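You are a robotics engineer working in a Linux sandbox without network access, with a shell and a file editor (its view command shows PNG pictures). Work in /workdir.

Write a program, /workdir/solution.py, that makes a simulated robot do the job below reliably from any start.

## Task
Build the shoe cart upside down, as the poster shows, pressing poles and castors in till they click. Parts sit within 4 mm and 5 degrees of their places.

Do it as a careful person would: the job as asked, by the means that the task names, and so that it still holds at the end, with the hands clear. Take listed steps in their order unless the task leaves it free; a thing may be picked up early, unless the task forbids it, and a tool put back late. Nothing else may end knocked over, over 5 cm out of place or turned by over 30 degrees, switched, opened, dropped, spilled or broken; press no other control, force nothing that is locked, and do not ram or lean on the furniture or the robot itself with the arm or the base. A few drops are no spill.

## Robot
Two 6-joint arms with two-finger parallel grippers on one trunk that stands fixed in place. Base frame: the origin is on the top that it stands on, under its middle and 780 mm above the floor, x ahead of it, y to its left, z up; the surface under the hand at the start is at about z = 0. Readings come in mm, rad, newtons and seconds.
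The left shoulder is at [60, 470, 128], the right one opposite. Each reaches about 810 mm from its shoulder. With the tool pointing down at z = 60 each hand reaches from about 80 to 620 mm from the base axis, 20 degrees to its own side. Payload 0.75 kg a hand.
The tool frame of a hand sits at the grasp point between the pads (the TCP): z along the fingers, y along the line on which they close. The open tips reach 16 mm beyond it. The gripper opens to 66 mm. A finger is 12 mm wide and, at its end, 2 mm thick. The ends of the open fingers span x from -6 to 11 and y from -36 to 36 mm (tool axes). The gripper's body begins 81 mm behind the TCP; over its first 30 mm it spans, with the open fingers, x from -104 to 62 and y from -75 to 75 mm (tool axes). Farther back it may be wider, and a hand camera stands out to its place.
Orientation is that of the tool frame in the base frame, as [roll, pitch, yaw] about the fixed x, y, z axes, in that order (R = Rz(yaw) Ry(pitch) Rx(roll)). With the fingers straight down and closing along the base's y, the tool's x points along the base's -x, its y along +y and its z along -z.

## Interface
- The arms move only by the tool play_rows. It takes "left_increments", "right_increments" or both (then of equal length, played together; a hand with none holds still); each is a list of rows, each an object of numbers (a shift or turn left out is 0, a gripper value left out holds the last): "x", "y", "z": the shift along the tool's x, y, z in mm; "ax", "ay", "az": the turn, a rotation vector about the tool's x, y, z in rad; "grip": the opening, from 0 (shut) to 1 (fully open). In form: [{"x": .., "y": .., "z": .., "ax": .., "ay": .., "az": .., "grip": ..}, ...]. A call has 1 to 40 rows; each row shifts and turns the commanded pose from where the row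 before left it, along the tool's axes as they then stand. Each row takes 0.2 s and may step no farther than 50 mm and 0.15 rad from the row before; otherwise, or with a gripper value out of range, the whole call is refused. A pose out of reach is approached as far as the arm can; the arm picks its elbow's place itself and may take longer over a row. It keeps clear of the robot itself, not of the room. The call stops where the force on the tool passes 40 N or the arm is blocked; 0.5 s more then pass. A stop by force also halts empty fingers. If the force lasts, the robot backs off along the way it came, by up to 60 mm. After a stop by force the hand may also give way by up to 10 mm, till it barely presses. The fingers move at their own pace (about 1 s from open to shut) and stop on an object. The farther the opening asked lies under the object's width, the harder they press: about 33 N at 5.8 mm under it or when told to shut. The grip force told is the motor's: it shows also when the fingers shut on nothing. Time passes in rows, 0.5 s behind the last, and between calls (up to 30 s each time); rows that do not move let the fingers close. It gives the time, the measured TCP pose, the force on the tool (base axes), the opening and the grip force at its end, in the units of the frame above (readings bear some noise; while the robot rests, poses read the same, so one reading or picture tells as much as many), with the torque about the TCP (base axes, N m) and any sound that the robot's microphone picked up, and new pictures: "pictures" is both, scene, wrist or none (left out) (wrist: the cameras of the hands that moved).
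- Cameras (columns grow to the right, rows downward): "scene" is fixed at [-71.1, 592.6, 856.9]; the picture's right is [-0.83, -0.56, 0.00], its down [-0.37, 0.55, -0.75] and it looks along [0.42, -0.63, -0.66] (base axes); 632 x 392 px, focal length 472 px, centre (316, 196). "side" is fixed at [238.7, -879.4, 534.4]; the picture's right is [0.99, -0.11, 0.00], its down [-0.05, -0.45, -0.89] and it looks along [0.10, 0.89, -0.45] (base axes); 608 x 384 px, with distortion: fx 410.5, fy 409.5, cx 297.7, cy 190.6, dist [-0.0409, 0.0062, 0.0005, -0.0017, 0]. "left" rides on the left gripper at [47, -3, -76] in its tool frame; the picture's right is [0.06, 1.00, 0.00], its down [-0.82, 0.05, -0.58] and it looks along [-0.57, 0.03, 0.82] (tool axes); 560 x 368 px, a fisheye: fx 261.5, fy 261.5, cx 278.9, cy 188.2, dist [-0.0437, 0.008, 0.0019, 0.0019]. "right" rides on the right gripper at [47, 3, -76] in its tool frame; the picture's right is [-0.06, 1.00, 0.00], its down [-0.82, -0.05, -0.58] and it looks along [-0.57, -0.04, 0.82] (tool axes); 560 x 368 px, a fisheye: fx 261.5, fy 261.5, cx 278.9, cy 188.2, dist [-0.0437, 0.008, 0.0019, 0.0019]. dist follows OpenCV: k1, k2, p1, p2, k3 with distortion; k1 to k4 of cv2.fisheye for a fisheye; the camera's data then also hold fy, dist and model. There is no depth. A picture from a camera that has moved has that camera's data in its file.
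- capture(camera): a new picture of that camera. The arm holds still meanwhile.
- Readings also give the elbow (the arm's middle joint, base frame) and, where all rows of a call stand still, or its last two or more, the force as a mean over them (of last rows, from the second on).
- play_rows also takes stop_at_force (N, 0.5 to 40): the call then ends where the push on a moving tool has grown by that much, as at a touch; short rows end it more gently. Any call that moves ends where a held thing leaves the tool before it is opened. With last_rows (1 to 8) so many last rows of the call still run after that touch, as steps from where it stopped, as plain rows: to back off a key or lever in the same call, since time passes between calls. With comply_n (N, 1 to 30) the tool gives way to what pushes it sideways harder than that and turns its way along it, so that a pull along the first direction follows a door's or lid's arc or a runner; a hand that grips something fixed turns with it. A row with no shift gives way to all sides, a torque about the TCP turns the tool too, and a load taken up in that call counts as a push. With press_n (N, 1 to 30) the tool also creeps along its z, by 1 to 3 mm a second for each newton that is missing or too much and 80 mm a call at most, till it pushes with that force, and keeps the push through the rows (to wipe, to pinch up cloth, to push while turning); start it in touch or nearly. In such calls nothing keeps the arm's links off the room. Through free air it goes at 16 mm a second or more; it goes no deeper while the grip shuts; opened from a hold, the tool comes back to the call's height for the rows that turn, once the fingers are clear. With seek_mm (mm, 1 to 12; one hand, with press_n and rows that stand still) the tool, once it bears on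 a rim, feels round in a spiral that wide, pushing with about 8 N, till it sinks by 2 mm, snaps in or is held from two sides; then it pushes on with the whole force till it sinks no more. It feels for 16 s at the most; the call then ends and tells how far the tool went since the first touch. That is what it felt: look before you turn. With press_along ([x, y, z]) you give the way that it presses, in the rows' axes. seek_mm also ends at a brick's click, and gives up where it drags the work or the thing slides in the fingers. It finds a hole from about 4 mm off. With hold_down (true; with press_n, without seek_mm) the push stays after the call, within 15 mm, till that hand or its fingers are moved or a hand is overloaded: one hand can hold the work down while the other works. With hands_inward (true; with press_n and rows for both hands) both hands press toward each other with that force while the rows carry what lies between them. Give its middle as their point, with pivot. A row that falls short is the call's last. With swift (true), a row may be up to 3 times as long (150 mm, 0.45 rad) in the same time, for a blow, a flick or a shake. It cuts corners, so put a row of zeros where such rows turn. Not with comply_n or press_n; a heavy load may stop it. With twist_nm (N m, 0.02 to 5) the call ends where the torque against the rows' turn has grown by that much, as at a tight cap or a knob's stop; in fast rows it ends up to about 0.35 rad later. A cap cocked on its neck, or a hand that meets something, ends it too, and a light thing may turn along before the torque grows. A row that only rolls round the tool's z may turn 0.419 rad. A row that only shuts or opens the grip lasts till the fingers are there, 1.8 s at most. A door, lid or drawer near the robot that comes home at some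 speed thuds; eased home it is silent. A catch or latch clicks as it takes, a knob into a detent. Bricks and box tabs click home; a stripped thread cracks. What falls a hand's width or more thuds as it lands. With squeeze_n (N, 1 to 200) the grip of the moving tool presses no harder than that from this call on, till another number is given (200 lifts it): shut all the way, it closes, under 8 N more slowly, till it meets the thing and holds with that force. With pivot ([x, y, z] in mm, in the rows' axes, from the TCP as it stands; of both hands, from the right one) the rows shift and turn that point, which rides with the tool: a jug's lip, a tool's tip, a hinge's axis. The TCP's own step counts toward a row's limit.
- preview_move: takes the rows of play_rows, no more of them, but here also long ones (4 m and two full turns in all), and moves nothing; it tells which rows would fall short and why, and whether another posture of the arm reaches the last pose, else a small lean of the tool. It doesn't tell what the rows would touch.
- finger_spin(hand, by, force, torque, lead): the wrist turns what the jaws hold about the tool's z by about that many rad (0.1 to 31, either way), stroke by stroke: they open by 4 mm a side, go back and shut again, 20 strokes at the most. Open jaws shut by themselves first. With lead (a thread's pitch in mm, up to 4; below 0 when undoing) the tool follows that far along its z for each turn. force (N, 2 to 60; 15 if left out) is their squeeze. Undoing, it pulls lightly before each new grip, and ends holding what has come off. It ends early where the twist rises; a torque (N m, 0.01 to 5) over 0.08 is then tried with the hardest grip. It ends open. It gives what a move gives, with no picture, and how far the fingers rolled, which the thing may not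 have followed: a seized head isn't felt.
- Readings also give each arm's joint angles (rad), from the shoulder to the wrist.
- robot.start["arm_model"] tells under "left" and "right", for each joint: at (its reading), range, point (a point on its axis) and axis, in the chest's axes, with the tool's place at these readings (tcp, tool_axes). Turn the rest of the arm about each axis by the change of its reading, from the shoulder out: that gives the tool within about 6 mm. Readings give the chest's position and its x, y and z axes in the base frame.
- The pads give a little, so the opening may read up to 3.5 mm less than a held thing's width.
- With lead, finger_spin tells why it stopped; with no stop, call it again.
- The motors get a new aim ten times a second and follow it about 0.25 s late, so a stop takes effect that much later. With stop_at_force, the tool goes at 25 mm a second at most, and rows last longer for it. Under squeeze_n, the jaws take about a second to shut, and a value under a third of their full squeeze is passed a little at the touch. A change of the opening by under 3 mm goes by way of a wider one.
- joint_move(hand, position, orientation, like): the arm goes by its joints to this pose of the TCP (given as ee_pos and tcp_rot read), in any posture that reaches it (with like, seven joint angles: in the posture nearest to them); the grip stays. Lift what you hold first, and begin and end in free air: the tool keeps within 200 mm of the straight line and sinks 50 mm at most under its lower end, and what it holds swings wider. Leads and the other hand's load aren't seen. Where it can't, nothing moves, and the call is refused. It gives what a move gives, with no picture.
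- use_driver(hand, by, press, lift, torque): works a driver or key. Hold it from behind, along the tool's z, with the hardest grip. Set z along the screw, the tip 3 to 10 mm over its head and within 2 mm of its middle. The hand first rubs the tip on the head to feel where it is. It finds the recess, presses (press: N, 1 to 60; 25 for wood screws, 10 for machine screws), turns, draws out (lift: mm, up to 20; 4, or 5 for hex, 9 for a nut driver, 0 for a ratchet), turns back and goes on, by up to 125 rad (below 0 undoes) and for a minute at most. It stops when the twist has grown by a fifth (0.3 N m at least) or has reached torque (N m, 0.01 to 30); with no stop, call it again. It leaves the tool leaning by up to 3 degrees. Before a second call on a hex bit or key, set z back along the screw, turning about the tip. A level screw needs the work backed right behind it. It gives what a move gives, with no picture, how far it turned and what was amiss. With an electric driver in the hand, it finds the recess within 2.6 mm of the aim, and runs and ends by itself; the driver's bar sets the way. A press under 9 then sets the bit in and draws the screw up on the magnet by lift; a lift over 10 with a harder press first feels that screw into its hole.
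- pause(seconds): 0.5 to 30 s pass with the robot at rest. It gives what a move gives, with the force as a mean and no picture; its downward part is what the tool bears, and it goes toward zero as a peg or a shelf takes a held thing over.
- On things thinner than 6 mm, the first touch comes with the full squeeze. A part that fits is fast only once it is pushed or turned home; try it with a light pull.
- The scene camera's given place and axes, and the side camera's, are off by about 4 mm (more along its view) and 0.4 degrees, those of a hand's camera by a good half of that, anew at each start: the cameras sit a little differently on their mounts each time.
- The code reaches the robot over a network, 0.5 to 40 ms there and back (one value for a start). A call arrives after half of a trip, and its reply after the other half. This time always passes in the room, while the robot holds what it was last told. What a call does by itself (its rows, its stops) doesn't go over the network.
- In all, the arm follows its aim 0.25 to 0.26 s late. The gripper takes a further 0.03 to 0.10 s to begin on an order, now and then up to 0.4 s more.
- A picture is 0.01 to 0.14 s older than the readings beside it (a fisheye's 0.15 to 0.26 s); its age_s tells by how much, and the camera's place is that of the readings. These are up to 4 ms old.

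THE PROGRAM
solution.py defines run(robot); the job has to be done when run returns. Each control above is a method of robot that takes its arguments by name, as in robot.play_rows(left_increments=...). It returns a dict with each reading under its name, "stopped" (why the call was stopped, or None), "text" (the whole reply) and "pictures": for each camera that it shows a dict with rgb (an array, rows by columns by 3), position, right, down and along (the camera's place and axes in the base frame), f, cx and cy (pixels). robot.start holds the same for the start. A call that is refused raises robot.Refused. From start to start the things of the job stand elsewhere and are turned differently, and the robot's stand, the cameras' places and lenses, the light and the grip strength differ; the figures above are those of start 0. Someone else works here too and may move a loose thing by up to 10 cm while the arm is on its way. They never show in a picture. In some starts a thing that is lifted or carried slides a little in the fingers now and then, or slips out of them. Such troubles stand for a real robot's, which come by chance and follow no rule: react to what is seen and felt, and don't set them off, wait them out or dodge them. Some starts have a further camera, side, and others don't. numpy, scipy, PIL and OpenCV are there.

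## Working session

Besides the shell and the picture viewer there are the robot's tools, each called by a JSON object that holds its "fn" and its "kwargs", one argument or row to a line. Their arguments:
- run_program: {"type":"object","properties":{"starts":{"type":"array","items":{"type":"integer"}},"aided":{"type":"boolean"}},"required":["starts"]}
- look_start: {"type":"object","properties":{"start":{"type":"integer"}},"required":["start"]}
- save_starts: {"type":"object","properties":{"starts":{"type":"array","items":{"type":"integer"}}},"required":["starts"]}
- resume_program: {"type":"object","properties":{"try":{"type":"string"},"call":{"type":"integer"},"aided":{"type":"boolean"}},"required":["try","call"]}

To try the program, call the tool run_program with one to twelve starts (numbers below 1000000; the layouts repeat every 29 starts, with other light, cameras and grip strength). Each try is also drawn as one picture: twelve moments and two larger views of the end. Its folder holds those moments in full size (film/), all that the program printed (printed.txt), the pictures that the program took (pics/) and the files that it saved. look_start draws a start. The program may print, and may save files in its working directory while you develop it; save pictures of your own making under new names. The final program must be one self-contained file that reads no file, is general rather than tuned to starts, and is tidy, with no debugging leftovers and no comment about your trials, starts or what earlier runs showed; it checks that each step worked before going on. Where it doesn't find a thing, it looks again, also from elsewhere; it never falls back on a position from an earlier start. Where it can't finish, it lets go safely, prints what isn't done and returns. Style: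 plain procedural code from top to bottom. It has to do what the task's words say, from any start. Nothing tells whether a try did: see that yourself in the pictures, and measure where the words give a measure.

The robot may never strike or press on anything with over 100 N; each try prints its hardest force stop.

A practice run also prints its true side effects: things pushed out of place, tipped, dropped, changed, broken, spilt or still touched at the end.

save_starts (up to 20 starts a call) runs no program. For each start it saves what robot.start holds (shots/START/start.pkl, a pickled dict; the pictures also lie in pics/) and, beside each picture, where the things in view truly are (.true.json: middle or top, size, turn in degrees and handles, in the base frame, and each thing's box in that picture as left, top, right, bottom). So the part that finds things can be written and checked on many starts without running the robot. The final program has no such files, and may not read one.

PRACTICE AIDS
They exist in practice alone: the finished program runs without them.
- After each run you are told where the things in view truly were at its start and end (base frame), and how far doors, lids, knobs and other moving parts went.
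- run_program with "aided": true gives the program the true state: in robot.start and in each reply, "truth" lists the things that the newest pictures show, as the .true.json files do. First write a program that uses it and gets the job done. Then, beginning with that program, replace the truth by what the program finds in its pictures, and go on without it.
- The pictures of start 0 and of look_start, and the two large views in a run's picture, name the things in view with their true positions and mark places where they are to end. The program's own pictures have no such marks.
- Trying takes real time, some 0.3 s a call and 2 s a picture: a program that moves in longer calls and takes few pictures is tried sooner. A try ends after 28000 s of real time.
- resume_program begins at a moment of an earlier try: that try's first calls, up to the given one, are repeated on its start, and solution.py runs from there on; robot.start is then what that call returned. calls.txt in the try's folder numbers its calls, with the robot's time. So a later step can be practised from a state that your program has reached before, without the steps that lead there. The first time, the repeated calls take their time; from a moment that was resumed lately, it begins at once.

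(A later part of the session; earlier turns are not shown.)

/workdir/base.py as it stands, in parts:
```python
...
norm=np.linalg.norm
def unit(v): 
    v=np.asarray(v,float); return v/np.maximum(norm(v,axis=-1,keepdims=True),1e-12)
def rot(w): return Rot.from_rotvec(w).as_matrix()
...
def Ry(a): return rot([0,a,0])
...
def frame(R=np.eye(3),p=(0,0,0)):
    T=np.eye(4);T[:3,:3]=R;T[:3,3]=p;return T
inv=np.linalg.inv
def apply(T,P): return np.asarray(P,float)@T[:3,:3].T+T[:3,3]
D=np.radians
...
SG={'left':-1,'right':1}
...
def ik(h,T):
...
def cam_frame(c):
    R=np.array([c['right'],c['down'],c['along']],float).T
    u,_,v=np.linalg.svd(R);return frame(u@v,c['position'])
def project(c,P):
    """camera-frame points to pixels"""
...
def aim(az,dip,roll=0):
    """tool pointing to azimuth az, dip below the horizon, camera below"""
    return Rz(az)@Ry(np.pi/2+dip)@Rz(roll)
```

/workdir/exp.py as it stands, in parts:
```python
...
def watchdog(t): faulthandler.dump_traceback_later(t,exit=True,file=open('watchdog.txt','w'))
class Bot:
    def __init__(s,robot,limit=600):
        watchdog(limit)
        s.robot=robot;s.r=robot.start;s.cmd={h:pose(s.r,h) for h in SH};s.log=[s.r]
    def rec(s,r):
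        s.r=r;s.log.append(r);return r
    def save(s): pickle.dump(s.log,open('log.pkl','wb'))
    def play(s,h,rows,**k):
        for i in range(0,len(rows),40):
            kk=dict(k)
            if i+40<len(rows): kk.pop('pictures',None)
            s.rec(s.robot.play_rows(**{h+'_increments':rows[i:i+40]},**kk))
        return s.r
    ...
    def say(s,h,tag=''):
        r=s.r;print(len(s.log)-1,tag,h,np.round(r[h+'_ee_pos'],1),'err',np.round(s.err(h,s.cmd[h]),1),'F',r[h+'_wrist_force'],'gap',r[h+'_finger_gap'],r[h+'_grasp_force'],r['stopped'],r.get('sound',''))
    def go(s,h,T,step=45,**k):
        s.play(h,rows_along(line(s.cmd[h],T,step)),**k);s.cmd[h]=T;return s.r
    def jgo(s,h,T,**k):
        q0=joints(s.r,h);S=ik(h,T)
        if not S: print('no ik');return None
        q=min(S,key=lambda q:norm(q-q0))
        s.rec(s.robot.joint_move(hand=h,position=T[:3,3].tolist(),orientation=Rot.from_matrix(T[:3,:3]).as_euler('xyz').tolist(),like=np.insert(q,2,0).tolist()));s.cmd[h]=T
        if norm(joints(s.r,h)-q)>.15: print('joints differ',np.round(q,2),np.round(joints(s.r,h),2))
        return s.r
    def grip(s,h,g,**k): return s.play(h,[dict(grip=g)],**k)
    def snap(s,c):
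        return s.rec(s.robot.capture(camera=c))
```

View /workdir/v/a.png

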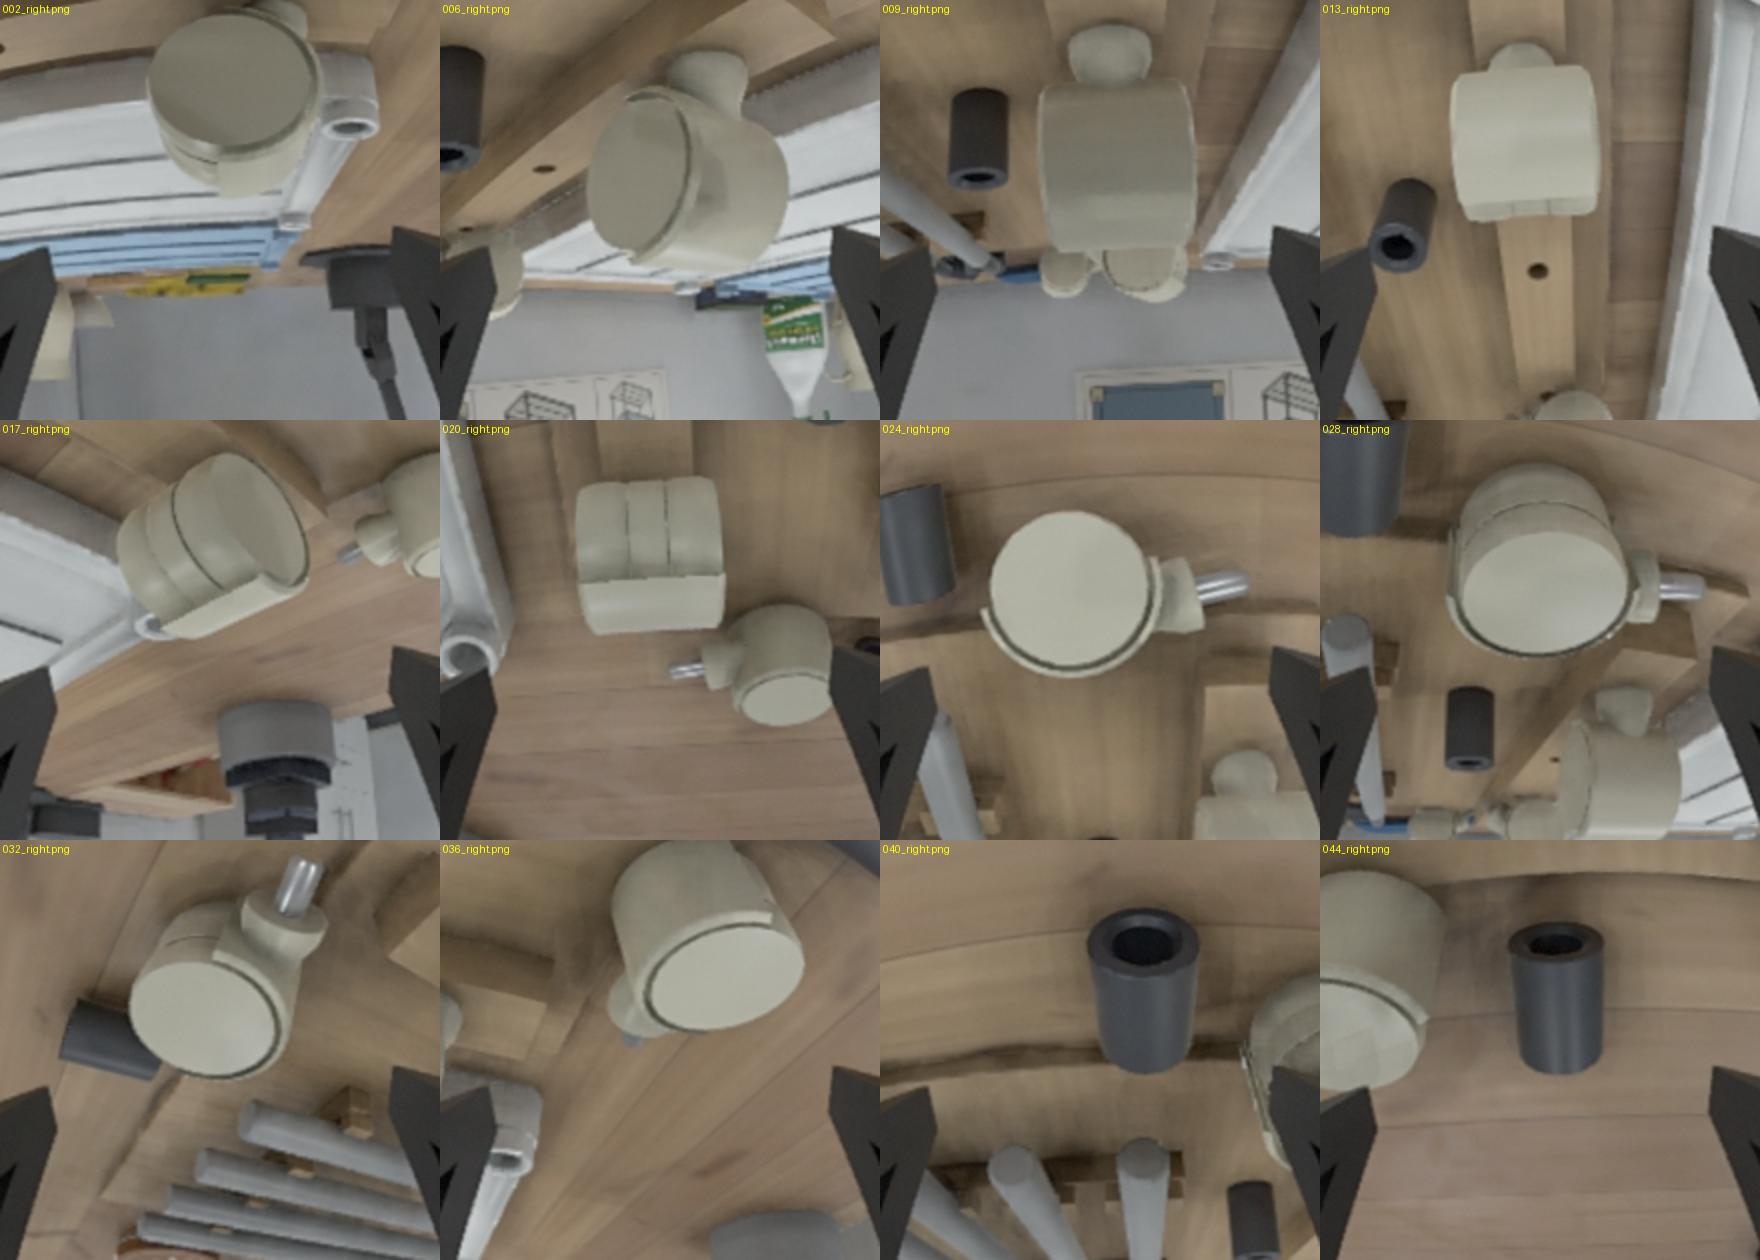

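View /workdir/v/b.png

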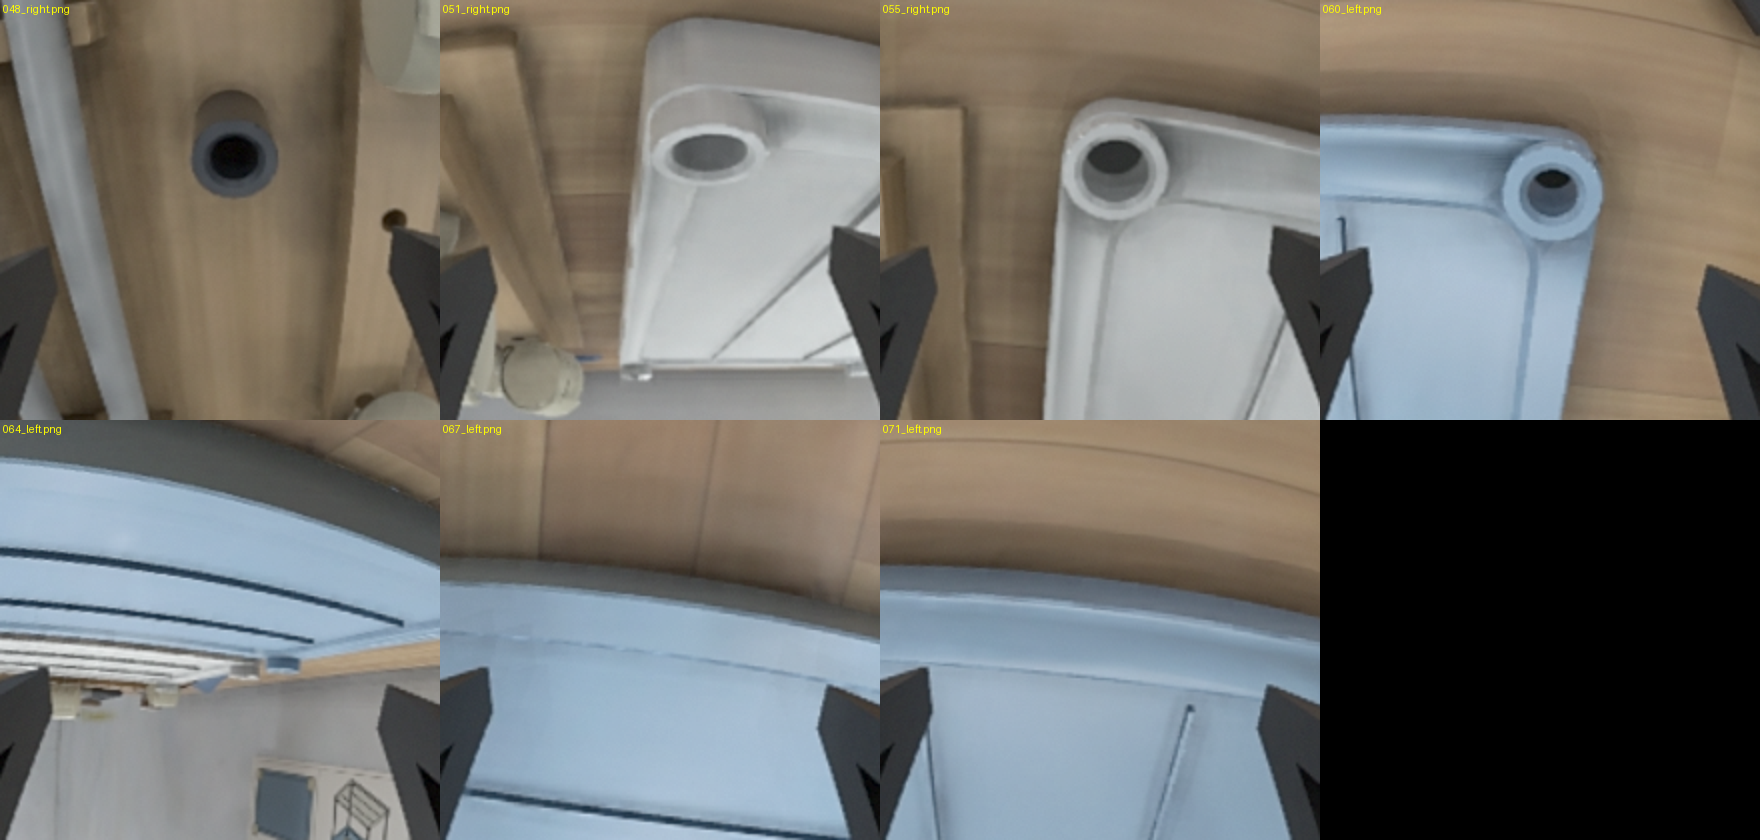

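```bash
cd /workdir; cat > vis.py <<'E'
from base import *
from scipy.spatial import ConvexHull
from types import SimpleNamespace as NS
def ring(r,z,n=24,c=(0,0),a0=0,a1=2*np.pi):
    a=np.linspace(a0,a1,n,endpoint=a1-a0<6.2)
    return np.c_[c[0]+r*np.cos(a),c[1]+r*np.sin(a),np.full(n,float(z))]
def convex(*pts,sharp=True):
    P=np.vstack(pts);H=ConvexHull(P);E=[]
    for f,(tri,nb) in enumerate(zip(H.simplices,H.neighbors)):
        for k in range(3):
            g=nb[k]
            if g>f and H.equations[f,:3]@H.equations[g,:3]<.9999:
                E.append(np.r_[P[tri[(k+1)%3]],P[tri[(k+2)%3]],H.equations[f,:3],H.equations[g,:3]])
    E=np.array(E).reshape(-1,4,3);c=P.mean(0)
    return NS(planes=np.unique(H.equations.round(5),axis=0),edges=E,sharp=sharp&((E[:,2]*E[:,3]).sum(1)<.6),centre=c,radius=norm(P-c,axis=1).max(),pts=P)
def curve(P,n,closed=True):
    Q=np.roll(P,-1,0);E=np.stack([P,Q,np.broadcast_to(n,P.shape)],1)
    return E if closed else E[:-1]
def model(solids,curves=(),step=3.):
    return NS(solids=solids,curves=np.vstack(curves) if len(curves) else np.zeros((0,3,3)),step=step)
def hidden(M,eye,P,slack=1.):
    """which points (model frame) have one of the model's solids between them and the eye"""
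    out=np.zeros(len(P),bool);d=P-eye;L=norm(d,axis=1);d=d/L[:,None]
    for s in M.solids:
        c=s.centre-eye;near=np.flatnonzero(c@c-(d@c)**2<s.radius**2)
        if not len(near): continue
        den=d[near]@s.planes[:,:3].T;num=-(s.planes[:,:3]@eye+s.planes[:,3]+.15)
        t=num/np.where(np.abs(den)<1e-9,1e-9,den)
        t0=np.where(den<0,t,0).max(1);t1=np.where(den>=0,t,1e9).min(1)
        out[near]|=(t0<t1)&(t0<L[near]-slack)
    return out
def outline(M,eye,step=None):
    """visible edge points, their tangents (inside on the left) and whether they are on the silhouette"""
    step=step or M.step
    A,B,O=[],[],[]
    for s in M.solids:
        E=s.edges;v=eye-E[:,0];fa=(v*E[:,2]).sum(1)>0;fb=(v*E[:,3]).sum(1)>0
        k=(fa!=fb)|(fa&fb&s.sharp);a,b=E[k,0],E[k,1]
        flip=((np.cross(b-a,v[k])*(s.centre-a)).sum(1)<0)[:,None]
        A.append(np.where(flip,b,a));B.append(np.where(flip,a,b));O.append((fa!=fb)[k])
    C=M.curves;k=(unit(eye-C[:,0])*C[:,2]).sum(1)>.12
    A=np.vstack(A+[C[k,0]]);B=np.vstack(B+[C[k,1]]);O=np.concatenate(O+[np.zeros(k.sum(),bool)])
    L=norm(B-A,axis=1);n=np.maximum(1,np.round(L/step)).astype(int);i=np.repeat(np.arange(len(A)),n)
    f=(np.arange(len(i))-np.repeat(np.cumsum(n)-n,n)+.5)/n[i]
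    P=A[i]+(B-A)[i]*f[:,None];k=~hidden(M,eye,P)
    return P[k],unit(B-A)[i][k],O[i][k],(L/n)[i][k]
def sample(img,uv):
    s=uv.shape[:-1];m=uv.reshape(-1,2).astype(np.float32);n=len(m)
    m=np.concatenate([m,np.zeros((-n%512,2),np.float32)]).reshape(-1,512,2)
    if n==0: return np.zeros(s+img.shape[2:],np.float32)
    return cv2.remap(img,m,None,cv2.INTER_LINEAR).reshape((-1,)+img.shape[2:])[:n].reshape(s+img.shape[2:])
def prepare(pic):
    rgb=cv2.GaussianBlur(pic['rgb'].astype(np.float32),(0,0),.7)
    l=np.log(rgb+25);rb=l[...,0]-l[...,2];g=l[...,1]-(l[...,0]+l[...,2])/2
    col=cv2.GaussianBlur(np.dstack([2.0*rb,3*g]),(0,0),.7)
    v=NS(c=pic,T=cam_frame(pic),rgb=rgb,feat=np.dstack([l.mean(2),col]))
    ok=np.zeros(rgb.shape[:2],np.uint8);ok[3:-3,3:-3]=1
    if pic.get('model')=='fisheye':
        yy,xx=np.mgrid[:ok.shape[0],:ok.shape[1]];ok[np.hypot(xx-pic['cx'],yy-pic['cy'])>272]=0
    v.ok=ok.astype(np.float32);return v
def points(v,M,T,blockers=(),step=None):
    """model edge points of M at camera-frame pose T: 3D, pixels, outward normals, silhouette flag, weight"""
    P,t,o,L=outline(M,inv(T)[:3,3],step);Pc=apply(T,P);uv=project(v.c,Pc)
    d=project(v.c,Pc+t@T[:3,:3].T*.1)-uv;s=norm(d,axis=1)
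    k=(sample(v.ok,uv)>.9)&(Pc[:,2]>5)&(s>.01)
    for B,TB in blockers:
        Ti=inv(TB);k[k]&=~hidden(B,Ti[:3,3],apply(Ti,Pc[k]))
    d=unit(d[k]);return P[k],uv[k],np.c_[d[:,1],-d[:,0]]*-1,o[k],np.minimum(L[k]*s[k]*10/4,1)
def strength(v,uv,n,reach):
    s=np.arange(-reach-1,reach+1.1,.5);q=uv[:,None]+n[:,None]*s[:,None];t=n[:,None,::-1]*[1,-1]
    f=(sample(v.feat,q)+sample(v.feat,q+t)+sample(v.feat,q-t))/3
    return s[2:-2],norm(f[:,4:]-f[:,:-4],axis=2)/2*(sample(v.ok,q[:,2:-2])>.9)
def match(v,uv,n,reach):
    s,g=strength(v,uv,n,reach+.5)
    peak=(g[:,1:-1]>=g[:,:-2])&(g[:,1:-1]>g[:,2:])&(g[:,1:-1]>.012)
    w=peak*g[:,1:-1]/(g[:,1:-1]+.08)*np.exp(-.5*(s[1:-1]/(.6*reach))**2)
    j=w.argmax(1)+1;i=np.arange(len(j));a,b,c=g[i,j-1],g[i,j],g[i,j+1]
    return s[j]+.25*(a-c)/np.minimum(a-2*b+c,-1e-6),peak[i,j-1]*b/(b+.04)
def twist(x): return frame(rot(x[3:6]),x[:3])
def fit(terms,place,sig,x=None,reaches=(6,4,3,2,2),blockers=None):
    """terms: (view, model); place(x): each model's pose in its camera's frame; sig: prior spread of x."""
    sig=np.asarray(sig,float);x=np.zeros(len(sig)) if x is None else np.array(x,float)
    for reach in reaches:
        Ts=place(x);Js=[];rs=[];ws=[];full=[]
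        dTs=[place(x+np.eye(len(x))[j]*sig[j]*1e-3) for j in range(len(x))]
        for k,((v,M),T) in enumerate(zip(terms,Ts)):
            P,uv,n,o,w0=points(v,M,T,blockers(k,Ts) if blockers else ())
            if not len(P): full.append((0,0));continue
            r,w=match(v,uv,n,reach);r=np.where(w>0,r,0)
            Q=np.stack([apply(d[k],P) for d in dTs]);Js.append((((project(v.c,Q)-uv)*n).sum(2)*1e3).T)
            rs.append(r);ws.append(w*w0);full.append(((w*w0*np.exp(-r*r/2)).sum(),w0.sum()))
        if not Js: return NS(x=x,H=np.eye(len(x)),score=0,seen=np.array(full),cov=np.diag(sig**2))
        J,r,w=np.vstack(Js),np.concatenate(rs),np.concatenate(ws);dx=np.zeros(len(x))
        for c in (reach,reach/2,reach/3.5,reach/3.5):
            W=w/(1+((r-J@dx)/max(c,.6))**2)**2/(1+reach/4)**2
            H=J.T@(J*W[:,None]);dx=np.linalg.solve(H+np.eye(len(x)),J.T@(W*r)-x/sig)
        x=x+dx*sig
    full=np.array(full)
    return NS(x=x,H=H,score=full[:,0].sum()/max(full[:,1].sum(),1),seen=full,cov=inv(H+np.eye(len(x)))*np.outer(sig,sig))
def shift_search(v,items,span,blockers=()):
    """picture shift (as a camera turn) that best lays the models on the picture's edges"""
    gx=cv2.Sobel(v.feat,-1,1,0)/8;gy=cv2.Sobel(v.feat,-1,0,1)/8
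    G=cv2.GaussianBlur(np.dstack([(gx*gx).sum(2),(gx*gy).sum(2),(gy*gy).sum(2)]),(0,0),1.2)*v.ok[...,None]
    G=G/(G[...,0]+G[...,2]+.03**2)[...,None]
    Q=[];N=[];W=[]
    for M,T in items:
        P,uv,n,o,w=points(v,M,T,blockers);Q.append(apply(T,P));N.append(n);W.append(w)
    Q,N,W=np.vstack(Q),np.vstack(N),np.concatenate(W);k=slice(None,None,max(1,len(Q)//250));Q,N,W=Q[k],N[k],W[k]
    a=np.arange(-span,span+1e-6,.009);ws=np.stack(np.meshgrid(a,a,np.arange(-span,span+1e-6,.02)),-1).reshape(-1,3)
    ws=ws[norm(ws,axis=1)<=span]
    g=sample(G,project(v.c,np.einsum('hij,nj->hni',rot(ws),Q)))
    nx,ny=N.T;s=((g[...,0]-g[...,2])*(nx*nx-ny*ny)+4*g[...,1]*nx*ny)@W/W.sum()
    return ws[s.argmax()],s.max()
def draw(v,items,scale=2,blockers=(),gamma=.7,cols=[(255,0,0),(0,255,0),(255,0,255),(0,255,255),(255,255,0)]):
    im=((v.c['rgb']/255.)**gamma*255).astype(np.uint8);im=cv2.resize(im,None,fx=scale,fy=scale,interpolation=cv2.INTER_CUBIC)
    for k,(M,T) in enumerate(items):
        for p in points(v,M,T,blockers)[1]:
            x,y=((p+.5)*scale-.5).round().astype(int);im[y:y+1+(scale>2),x:x+1+(scale>2)]=cols[k%len(cols)]
    return im
def save(ims,out,cols=2):
    h=max(i.shape[0] for i in ims);w=max(i.shape[1] for i in ims);M=np.zeros((h*-(-len(ims)//cols),w*cols,3),np.uint8)
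    for k,i in enumerate(ims): M[k//cols*h:k//cols*h+i.shape[0],k%cols*w:k%cols*w+i.shape[1]]=i
    cv2.imwrite(out,M[...,::-1])
def load(f):
    import json
    c=json.load(open(f.replace('.png','.json')));c['rgb']=cv2.imread(f)[...,::-1].copy();return c
def shelf(hole,ax=166.,ay=101.,rb=13.,rim=24.,rc=14.,low=0.):
    S=[(sx*ax,sy*ay) for sx,sy in ((1,1),(-1,1),(-1,-1),(1,-1))]
    body=[ring(rc-(low if z==0 else 0),z,7,(np.sign(c[0])*(180-rc),np.sign(c[1])*(115-rc)),k*np.pi/2,(k+1)*np.pi/2) for k,c in enumerate(S) for z in (0,rim)]
    return model([convex(*body,sharp=False)]+[convex(ring(rb,rim,20,c),ring(rb,34,20,c)) for c in S],[curve(ring(hole,33,16,c),(0,0,1)) for c in S],5.)
E
cat > t1.py <<'E'
from vis import *
import glob,time
W,B=shelf(8.7),shelf(6.5)
TW,TB=frame(p=(385,5,0)),frame(p=(385,270,0))
ims=[]
for f in ['005_start0/pics/051_right','005_start0/pics/055_right','005_start0/pics/060_left','003_start0/pics/015_right','004_start9/pics/004_right','004_start9/pics/016_right']:
    v=prepare(load('runs/'+f+'.png'));C=inv(v.T);t=time.time()
    w,s=shift_search(v,[(W,C@TW),(B,C@TB)],.12)
    pl=lambda x:[twist(x)@C@TW,twist(x)@C@TB]
    F=fit([(v,W),(v,B)],pl,[10]*3+[.1]*3,np.r_[0,0,0,w],(8,6,4,3,2,2))
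    print(f,np.degrees(w).round(1),s,F.x[:3].round(1),np.degrees(F.x[3:]).round(1),F.score,time.time()-t)
    ims.append(draw(v,zip((W,B),pl(F.x)),2)[:560,200:920])
save(ims,'v/a.png',3)
E
timeout 300 python3 t1.py
```

```text
005_start0/pics/051_right [5.  4.  2.3] 0.3128015255295406 [ 5.1 -0.1 -0.1] [4.5 2.6 1.6] 0.33111496705000226 0.2603464126586914
005_start0/pics/055_right [0.3 1.4 0. ] 0.41254209076380305 [ 3.5  0.4 -0.9] [ 0.5  0.6 -0.1] 0.4337246554075835 0.1737358570098877
005_start0/pics/060_left [-1.2 -1.2  2.3] 0.4584024867408778 [0.3 0.  2.8] [-1.5 -1.6  2.8] 0.4244419163558998 0.15000677108764648
003_start0/pics/015_right [-0.7  1.4  1.1] 0.42822517673183597 [  3.9  -6.4 -18.1] [-1.6  0.2  1.1] 0.612618485439511 0.14754486083984375
004_start9/pics/004_right [-2.8 -5.8  1.1] 0.5730763063485805 [-10.8   5.   10.9] [-2.2 -4.4  0.5] 0.6924025366867912 0.14626669883728027
004_start9/pics/016_right [-3.3 -3.8  2.3] 0.5983471279012963 [ 8.  -0.5  5.1] [-3.4 -5.2  1.4] 0.6417084414393383 0.2068347930908203
```

View /workdir/v/a.png

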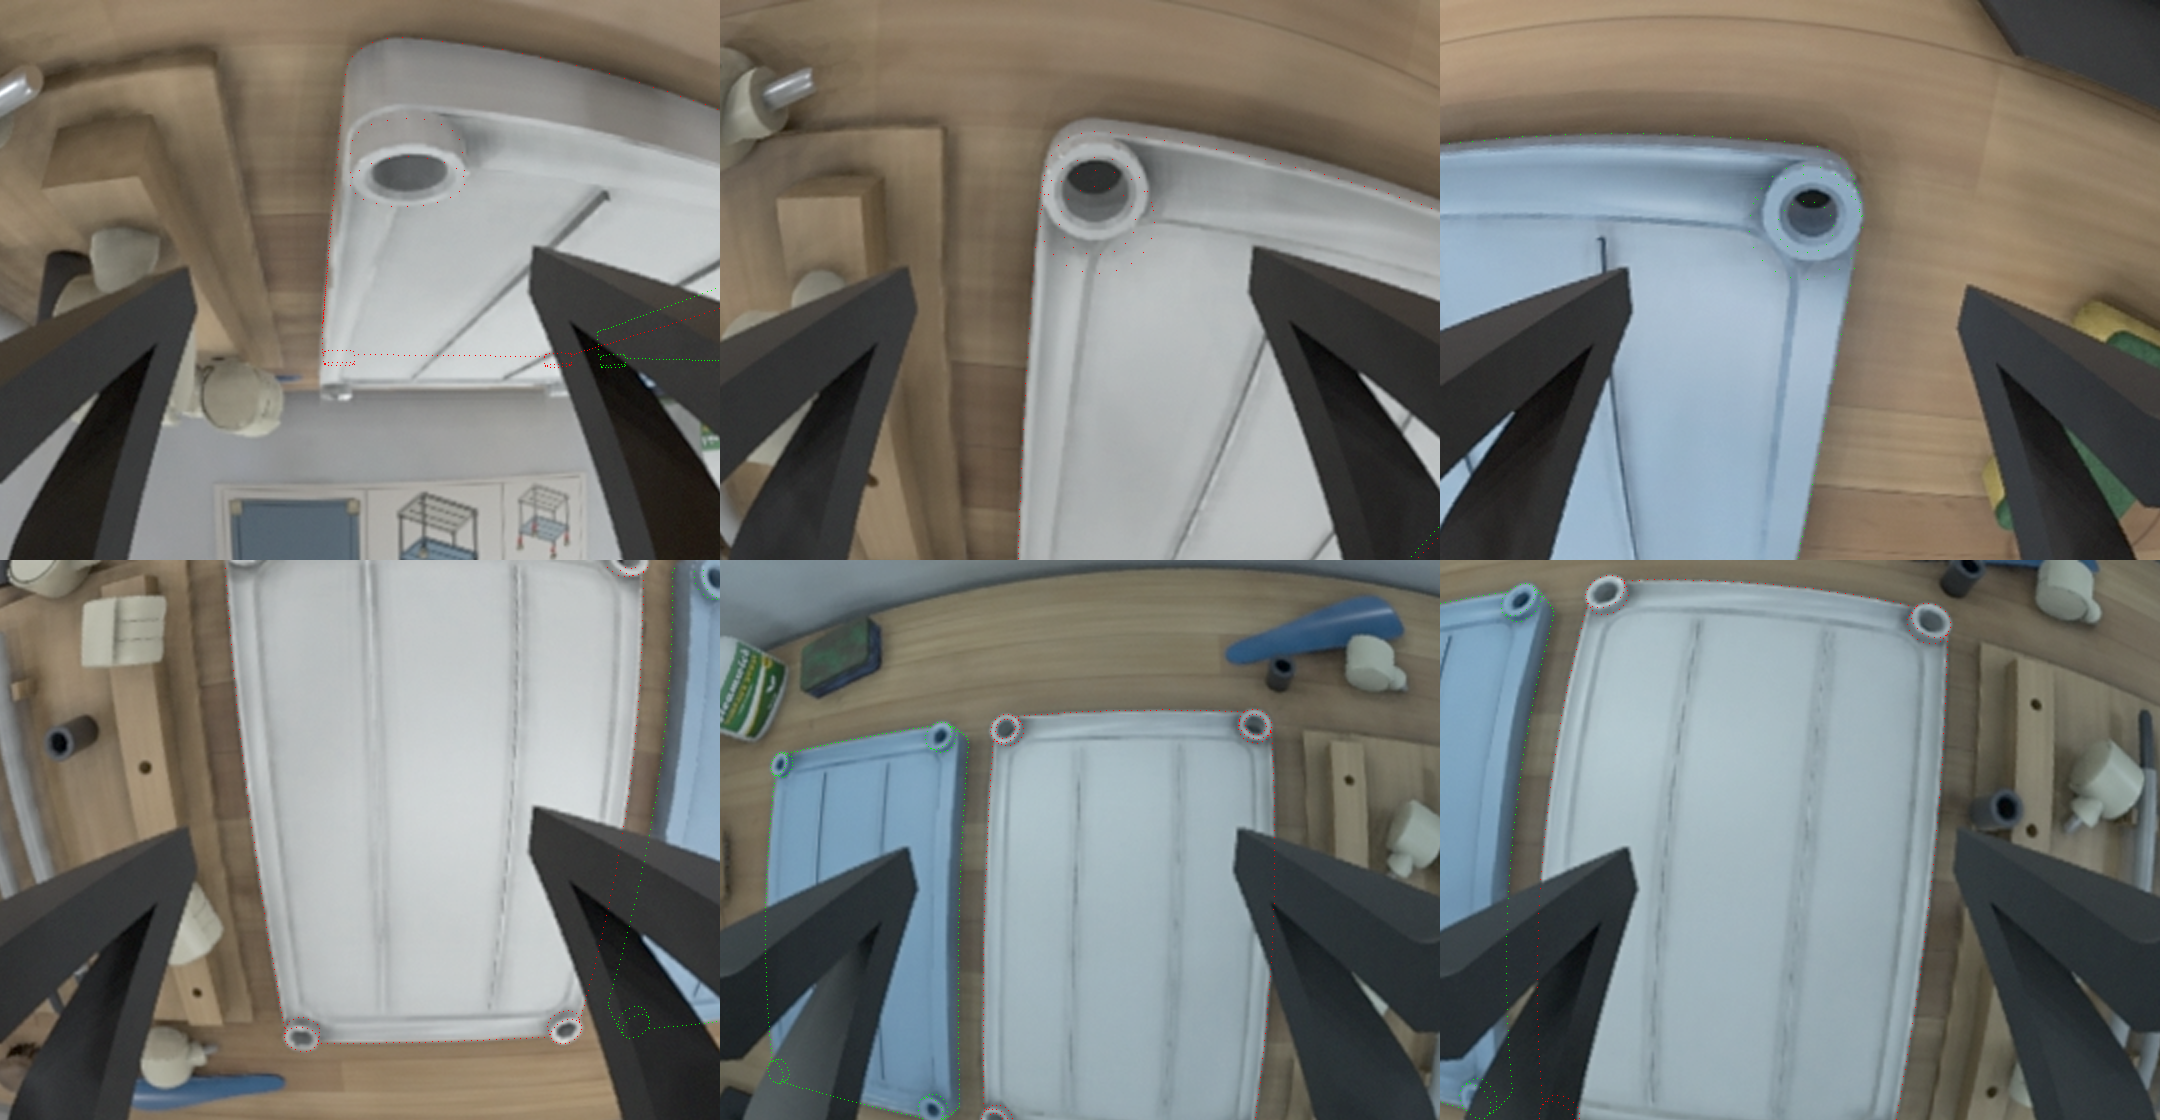

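```bash
cd /workdir; cat > solution.py <<'E'
import sys;sys.path.insert(0,'/workdir')
from exp import *
def run(robot):
    b=Bot(robot,500);rng=np.random.default_rng(1)
    for h in ('right','left'):
        home=b.cmd[h];n=0
        b.jgo(h,frame(aim(SG[h]*D(60),D(80)),[300,-SG[h]*40,110]))
        for g in (1,.75,.5,.3,.15,0):
            b.play(h,[dict(grip=g),dict(grip=g)],pictures='wrist');b.say(h,'grip')
        b.grip(h,1)
        b.go(h,frame(b.cmd[h][:3,:3],b.cmd[h][:3,3]+[0,-SG[h]*60,100]))
        for k in range(3000):
            if n>=(24 if h=='right' else 14): break
            tgt=np.array([385+rng.uniform(-60,60),(20 if h=='right' else 140)+rng.uniform(-50,80),0])
            p=np.array([rng.uniform(150,560),SG[h]*-1*rng.uniform(-100,350),rng.uniform(150,380)])
            roll=rng.choice([0,0,0,np.pi,np.pi/2,-np.pi/2])+rng.normal()*.3
            look=unit(tgt-p)
            R=aim(np.arctan2(look[1],look[0]),np.arcsin(-look[2]),roll)@Ry(D(20))
            T=frame(R,p);S=ik(h,T)
            if not S or R[2,2]>-0.1: continue
            P=apply(T,[[0,0,16],[-130,0,-100],[60,0,-80],[0,75,-80],[0,-75,-80]])
            if P[:,2].min()<130 or P[:,0].max()>620 or P[:,0].min()<130: continue
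            n+=1
            try: b.jgo(h,T)
            except robot.Refused as e: print('refused',e);continue
            b.say(h);b.snap(h)
        b.jgo(h,home)
    b.save()
E
```

```text
(no output)
```

{"fn": "run_program", "kwargs": {
  "starts": [0,6,9]
}}

```text
start 0: the program crashed; ended at 14 s after 11 calls; force stops 0; side effects: none; picture: runs/006_start0/film.png
truly, at the start (base frame, mm): white cart shelf middle [385.0, 5.0, 17.0], turned 0.0 degrees; blue cart shelf middle [385.0, 270.0, 17.0], turned 0.0 degrees; castor sleeve middle [315.0, -223.0, 25.0], turned 162.0 degrees; castor sleeve middle [177.0, -271.0, 11.0], turned 90.0 degrees; castor sleeve middle [597.0, -322.0, 11.0], turned 113.0 degrees; castor sleeve middle [576.0, -291.0, 11.0], turned 171.0 degrees; cart pole middle [385.0, -273.0, 28.0], turned -90.0 degrees; castor middle [269.0, -173.0, 35.0], turned -90.0 degrees; cart pole middle [385.0, -313.0, 28.0], turned -90.0 degrees; castor middle [189.0, -200.0, 21.0], turned 178.0 degrees; cart pole middle [385.0, -353.0, 28.0], turned -90.0 degrees; castor middle [591.0, -206.0, 8.0], turned 172.0 degrees; cart pole middle [385.0, -393.0, 28.0], turned -90.0 degrees; castor middle [442.0, -174.0, 33.0], turned 19.0 degrees; lid of the brown polish middle [280.0, -480.0, 16.0], turned -80.0 degrees; sponge middle [290.0, 500.0, 16.0]
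truly, at the end (base frame, mm): white cart shelf middle [385.0, 5.0, 17.0], turned 0.0 degrees; blue cart shelf middle [385.0, 270.0, 17.0], turned 0.0 degrees; castor sleeve middle [315.0, -223.0, 25.0], turned 162.0 degrees; castor sleeve middle [177.0, -271.0, 11.0], turned 90.0 degrees; castor sleeve middle [597.0, -322.0, 11.0], turned 113.0 degrees; castor sleeve middle [576.0, -291.0, 11.0], turned 171.0 degrees; cart pole middle [385.0, -273.0, 28.0], turned -90.0 degrees; castor middle [269.0, -173.0, 35.0], turned -90.0 degrees; cart pole middle [385.0, -313.0, 28.0], turned -90.0 degrees; castor middle [189.0, -200.0, 21.0], turned 178.0 degrees; cart pole middle [385.0, -353.0, 28.0], turned -90.0 degrees; castor middle [591.0, -206.0, 8.0], turned 172.0 degrees; cart pole middle [385.0, -393.0, 28.0], turned -90.0 degrees; castor middle [442.0, -174.0, 33.0], turned 19.0 degrees; sponge middle [290.0, 500.0, 16.0]; spray bottle trigger middle [616.0, 463.0, 225.0], turned to -0.0 degrees (shut 0.0, open 20.0)
truly, parts that move: first cart wheel pair turns from 0 (shut) to 360 (open) degrees: -0 at the start, -0 to -0 on the way, -0 at the end; fourth cart wheel pair turns from 0 (shut) to 360 (open) degrees: -1.2 at the start, -1.2 to -1.2 on the way, -1.2 at the end; spray bottle trigger turns from 0 (shut) to 20 (open) degrees: -0 at the start, -0 to -0 on the way, -0 at the end
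2 grip right [298.7 -43.7 104.5] err [-1.3 -3.7 -5.5 -1.1  0.7 -0.2] F [-2.2, -4.4, -0.5] gap 66.0 0.1 None 
3 grip right [298.8 -43.4 104.6] err [-1.2 -3.4 -5.4 -1.   0.6 -0.3] F [-1.9, -3.0, 1.1] gap 49.8 0.1 None 
4 grip right [299.1 -42.7 104.6] err [-0.9 -2.7 -5.4 -0.9  0.5 -0.2] F [-0.7, -1.6, 0.5] gap 32.9 0.1 None 
5 grip right [299.8 -41.7 104.6] err [-0.2 -1.7 -5.4 -0.5  0.3 -0.2] F [1.0, 0.9, 0.8] gap 19.9 0.0 None 
6 grip right [300.  -42.4 104.4] err [ 0.  -2.4 -5.6 -0.7  0.3 -0.3] F [-1.3, -2.1, -0.9] gap 10.2 0.0 None 
7 grip right [299.  -42.1 104.4] err [-1.  -2.1 -5.6 -0.8  0.5  0.2] F [-1.7, -4.7, 0.2] gap 0.0 26.0 None 
10  right [ 355.1 -339.4  363.1] err [ 6.2  1.9 -8.1 -0.8  1.4  0. ] F [3.0, 0.8, 2.4] gap 65.6 0.0 None 
Traceback (most recent call last):
  File "solution.py", line 24, in run
    try: b.jgo(h,T)
         ~~~~~^^^^^
  File "/workdir/exp.py", line 24, in jgo
    q0=joints(s.r,h);S=ik(h,T)
  File "/workdir/base.py", line 40, in joints
    def joints(r,h): return np.delete(np.array(r[h+'_joint angles'],float),2)
                                               ~^^^^^^^^^^^^^^^^^^^
KeyError: 'right_joint angles'

start 6: the program crashed; ended at 13 s after 11 calls; force stops 0; side effects: none; picture: runs/006_start6/film.png
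truly, at the start (base frame, mm): white cart shelf middle [385.0, 5.0, 17.0], turned 0.0 degrees; blue cart shelf middle [385.0, 270.0, 17.0], turned 0.0 degrees; castor sleeve middle [504.0, -212.0, 25.0], turned 80.0 degrees; castor sleeve middle [434.0, -223.0, 25.0], turned 89.0 degrees; castor sleeve middle [181.0, -150.0, 11.0], turned 92.0 degrees; castor sleeve middle [620.0, -152.0, 17.0], turned -41.0 degrees; cart pole middle [385.0, -273.0, 28.0], turned -90.0 degrees; castor middle [269.0, -173.0, 35.0], turned -90.0 degrees; cart pole middle [385.0, -313.0, 28.0], turned -90.0 degrees; castor middle [354.0, -173.0, 35.0], turned -90.0 degrees; cart pole middle [385.0, -353.0, 28.0], turned -90.0 degrees; castor middle [439.0, -173.0, 35.0], turned -90.0 degrees; cart pole middle [385.0, -393.0, 28.0], turned -90.0 degrees; castor middle [673.0, -128.0, 11.0], turned -74.0 degrees; sponge middle [290.0, 500.0, 16.0]; spray bottle trigger middle [616.0, 462.0, 225.0], turned to -0.0 degrees (shut 0.0, open 20.0)
truly, at the end (base frame, mm): white cart shelf middle [385.0, 5.0, 17.0], turned 0.0 degrees; blue cart shelf middle [385.0, 270.0, 17.0], turned 0.0 degrees; castor sleeve middle [504.0, -212.0, 25.0], turned 80.0 degrees; castor sleeve middle [434.0, -223.0, 25.0], turned 89.0 degrees; castor sleeve middle [181.0, -150.0, 11.0], turned 92.0 degrees; castor sleeve middle [620.0, -152.0, 17.0], turned -41.0 degrees; cart pole middle [385.0, -273.0, 28.0], turned -90.0 degrees; castor middle [269.0, -173.0, 35.0], turned -90.0 degrees; cart pole middle [385.0, -313.0, 28.0], turned -90.0 degrees; castor middle [354.0, -173.0, 35.0], turned -90.0 degrees; cart pole middle [385.0, -353.0, 28.0], turned -90.0 degrees; castor middle [439.0, -173.0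, 35.0], turned -90.0 degrees; cart pole middle [385.0, -393.0, 28.0], turned -90.0 degrees; castor middle [673.0, -128.0, 11.0], turned -74.0 degrees; sponge middle [290.0, 500.0, 16.0]; spray bottle trigger middle [616.0, 462.0, 225.0], turned to -0.0 degrees (shut 0.0, open 20.0)
truly, parts that move: spray bottle trigger turns from 0 (shut) to 20 (open) degrees: -0 at the start, -0 to -0 on the way, -0 at the end; first cart wheel pair turns from 0 (shut) to 360 (open) degrees: -0 at the start, -0 to -0 on the way, -0 at the end; second cart wheel pair turns from 0 (shut) to 360 (open) degrees: -0 at the start, -0 to -0 on the way, -0 at the end
2 grip right [300.5 -41.8 107. ] err [ 0.5 -1.8 -3.  -0.6  0.4 -0.2] F [0.1, 0.4, 1.9] gap 66.0 0.0 None 
3 grip right [299.9 -41.5 105.9] err [-0.1 -1.5 -4.1 -0.7  0.4 -0.2] F [0.5, -2.5, 0.3] gap 50.1 0.0 None 
4 grip right [300.1 -41.9 104.2] err [ 0.1 -1.9 -5.8 -0.8  0.2 -0.2] F [0.7, 0.7, 1.9] gap 32.8 0.1 None 
5 grip right [299.3 -41.7 103.8] err [-0.7 -1.7 -6.2 -0.8  0.4  0.2] F [-1.4, -2.2, -0.4] gap 20.0 0.2 None 
6 grip right [299.5 -41.4 103.7] err [-0.5 -1.4 -6.3 -0.7  0.3  0.2] F [0.3, 0.4, 1.6] gap 10.0 0.1 None 
7 grip right [298.8 -41.4 103.6] err [-1.2 -1.4 -6.4 -0.7  0.5  0.2] F [-2.1, -3.0, -0.7] gap 0.0 16.5 None 
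10  right [ 355.2 -340.1  363.3] err [ 6.3  1.2 -7.9 -0.4  1.  -0.2] F [2.9, 0.3, 1.5] gap 65.4 0.0 None 
Traceback (most recent call last):
  File "solution.py", line 24, in run
    try: b.jgo(h,T)
         ~~~~~^^^^^
  File "/workdir/exp.py", line 24, in jgo
    q0=joints(s.r,h);S=ik(h,T)
  File "/workdir/base.py", line 40, in joints
    def joints(r,h): return np.delete(np.array(r[h+'_joint angles'],float),2)
                                               ~^^^^^^^^^^^^^^^^^^^
KeyError: 'right_joint angles'

start 9: the program crashed; ended at 13 s after 11 calls; force stops 0; side effects: none; picture: runs/006_start9/film.png
truly, at the start (base frame, mm): white cart shelf middle [385.0, 5.0, 17.0], turned 0.0 degrees; blue cart shelf middle [385.0, 270.0, 17.0], turned 0.0 degrees; castor sleeve middle [174.0, -214.0, 11.0], turned 91.0 degrees; castor sleeve middle [350.0, -215.0, 25.0], turned 0.0 degrees; castor sleeve middle [608.0, -123.0, 17.0], turned -9.0 degrees; castor sleeve middle [436.0, -147.0, 25.0], turned -115.0 degrees; cart pole middle [385.0, -273.0, 28.0], turned -90.0 degrees; castor middle [277.0, -207.0, 26.0], turned -3.0 degrees; cart pole middle [385.0, -313.0, 28.0], turned -90.0 degrees; castor middle [354.0, -173.0, 35.0], turned -90.0 degrees; cart pole middle [385.0, -353.0, 28.0], turned -90.0 degrees; castor middle [620.0, -223.0, 8.0], turned -11.0 degrees; cart pole middle [385.0, -393.0, 28.0], turned -90.0 degrees; castor middle [458.0, -223.0, 16.0], turned -115.0 degrees; sponge middle [290.0, 500.0, 16.0]; spray bottle trigger middle [616.0, 462.0, 225.0], turned to -0.0 degrees (shut 0.0, open 20.0)
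truly, at the end (base frame, mm): white cart shelf middle [385.0, 5.0, 17.0], turned 0.0 degrees; blue cart shelf middle [385.0, 270.0, 17.0], turned 0.0 degrees; castor sleeve middle [174.0, -214.0, 11.0], turned 91.0 degrees; castor sleeve middle [350.0, -215.0, 25.0], turned 0.0 degrees; castor sleeve middle [608.0, -123.0, 17.0], turned -9.0 degrees; castor sleeve middle [436.0, -147.0, 25.0], turned -115.0 degrees; cart pole middle [385.0, -273.0, 28.0], turned -90.0 degrees; castor middle [277.0, -207.0, 26.0], turned -3.0 degrees; cart pole middle [385.0, -313.0, 28.0], turned -90.0 degrees; castor middle [354.0, -173.0, 35.0], turned -90.0 degrees; cart pole middle [385.0, -353.0, 28.0], turned -90.0 degrees; castor middle [620.0, -223.0, 8.0], turned -11.0 degrees; cart pole middle [385.0, -393.0, 28.0], turned -90.0 degrees; castor middle [458.0, -223.0, 16.0], turned -115.0 degrees; sponge middle [290.0, 500.0, 16.0]; spray bottle trigger middle [616.0, 462.0, 225.0], turned to -0.0 degrees (shut 0.0, open 20.0)
truly, parts that move: spray bottle trigger turns from 0 (shut) to 20 (open) degrees: -0 at the start, -0 to -0 on the way, -0 at the end; second cart wheel pair turns from 0 (shut) to 360 (open) degrees: -0 at the start, -0 to -0 on the way, -0 at the end; first cart wheel pair turns from 0 (shut) to 360 (open) degrees: -2.3 at the start, -2.3 to -2.3 on the way, -2.3 at the end
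2 grip right [299.9 -40.9 107.5] err [-0.1 -0.9 -2.5 -0.4  0.3 -0.3] F [-0.1, -0.1, 1.8] gap 66.0 0.1 None 
3 grip right [299.9 -41.1 106.8] err [-0.1 -1.1 -3.2 -0.5  0.3 -0.1] F [-0.7, -1.2, 0.2] gap 50.5 0.0 None 
4 grip right [300.  -41.3 106.5] err [ 0.  -1.3 -3.5 -0.6  0.2 -0.1] F [0.2, -0.8, 1.4] gap 32.9 0.2 None 
5 grip right [300.1 -41.4 106.3] err [ 0.1 -1.4 -3.7 -0.6  0.2 -0.1] F [-0.7, -1.2, 0.2] gap 20.0 0.0 None 
6 grip right [299.  -41.2 106.1] err [-1.  -1.2 -3.9 -0.6  0.4 -0.3] F [-0.4, 0.0, 1.4] gap 10.1 0.1 None 
7 grip right [299.2 -41.3 105.1] err [-0.8 -1.3 -4.9 -0.7  0.5 -0.3] F [-1.4, -3.1, -0.2] gap 0.0 22.2 None 
10  right [ 355.3 -339.5  363.8] err [ 6.4  1.8 -7.4 -0.3  1.1 -0.4] F [3.8, 2.6, 3.7] gap 65.8 0.1 None 
Traceback (most recent call last):
  File "solution.py", line 24, in run
    try: b.jgo(h,T)
         ~~~~~^^^^^
  File "/workdir/exp.py", line 24, in jgo
    q0=joints(s.r,h);S=ik(h,T)
  File "/workdir/base.py", line 40, in joints
    def joints(r,h): return np.delete(np.array(r[h+'_joint angles'],float),2)
                                               ~^^^^^^^^^^^^^^^^^^^
KeyError: 'right_joint angles'
```

```bash
cd /workdir; python3 - <<'E'
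s=open('/workdir/exp.py').read()
s=s.replace("s.r=r;s.log.append(r);return r","s.r={**s.r,'pictures':{},'sound':'',**r};s.log.append(s.r);return s.r")
s=s.replace("        watchdog(limit)","        watchdog(limit);sys.stdout=open('out.txt','w',buffering=1)")
open('/workdir/exp.py','w').write(s)
E
```

```text
(no output)
```

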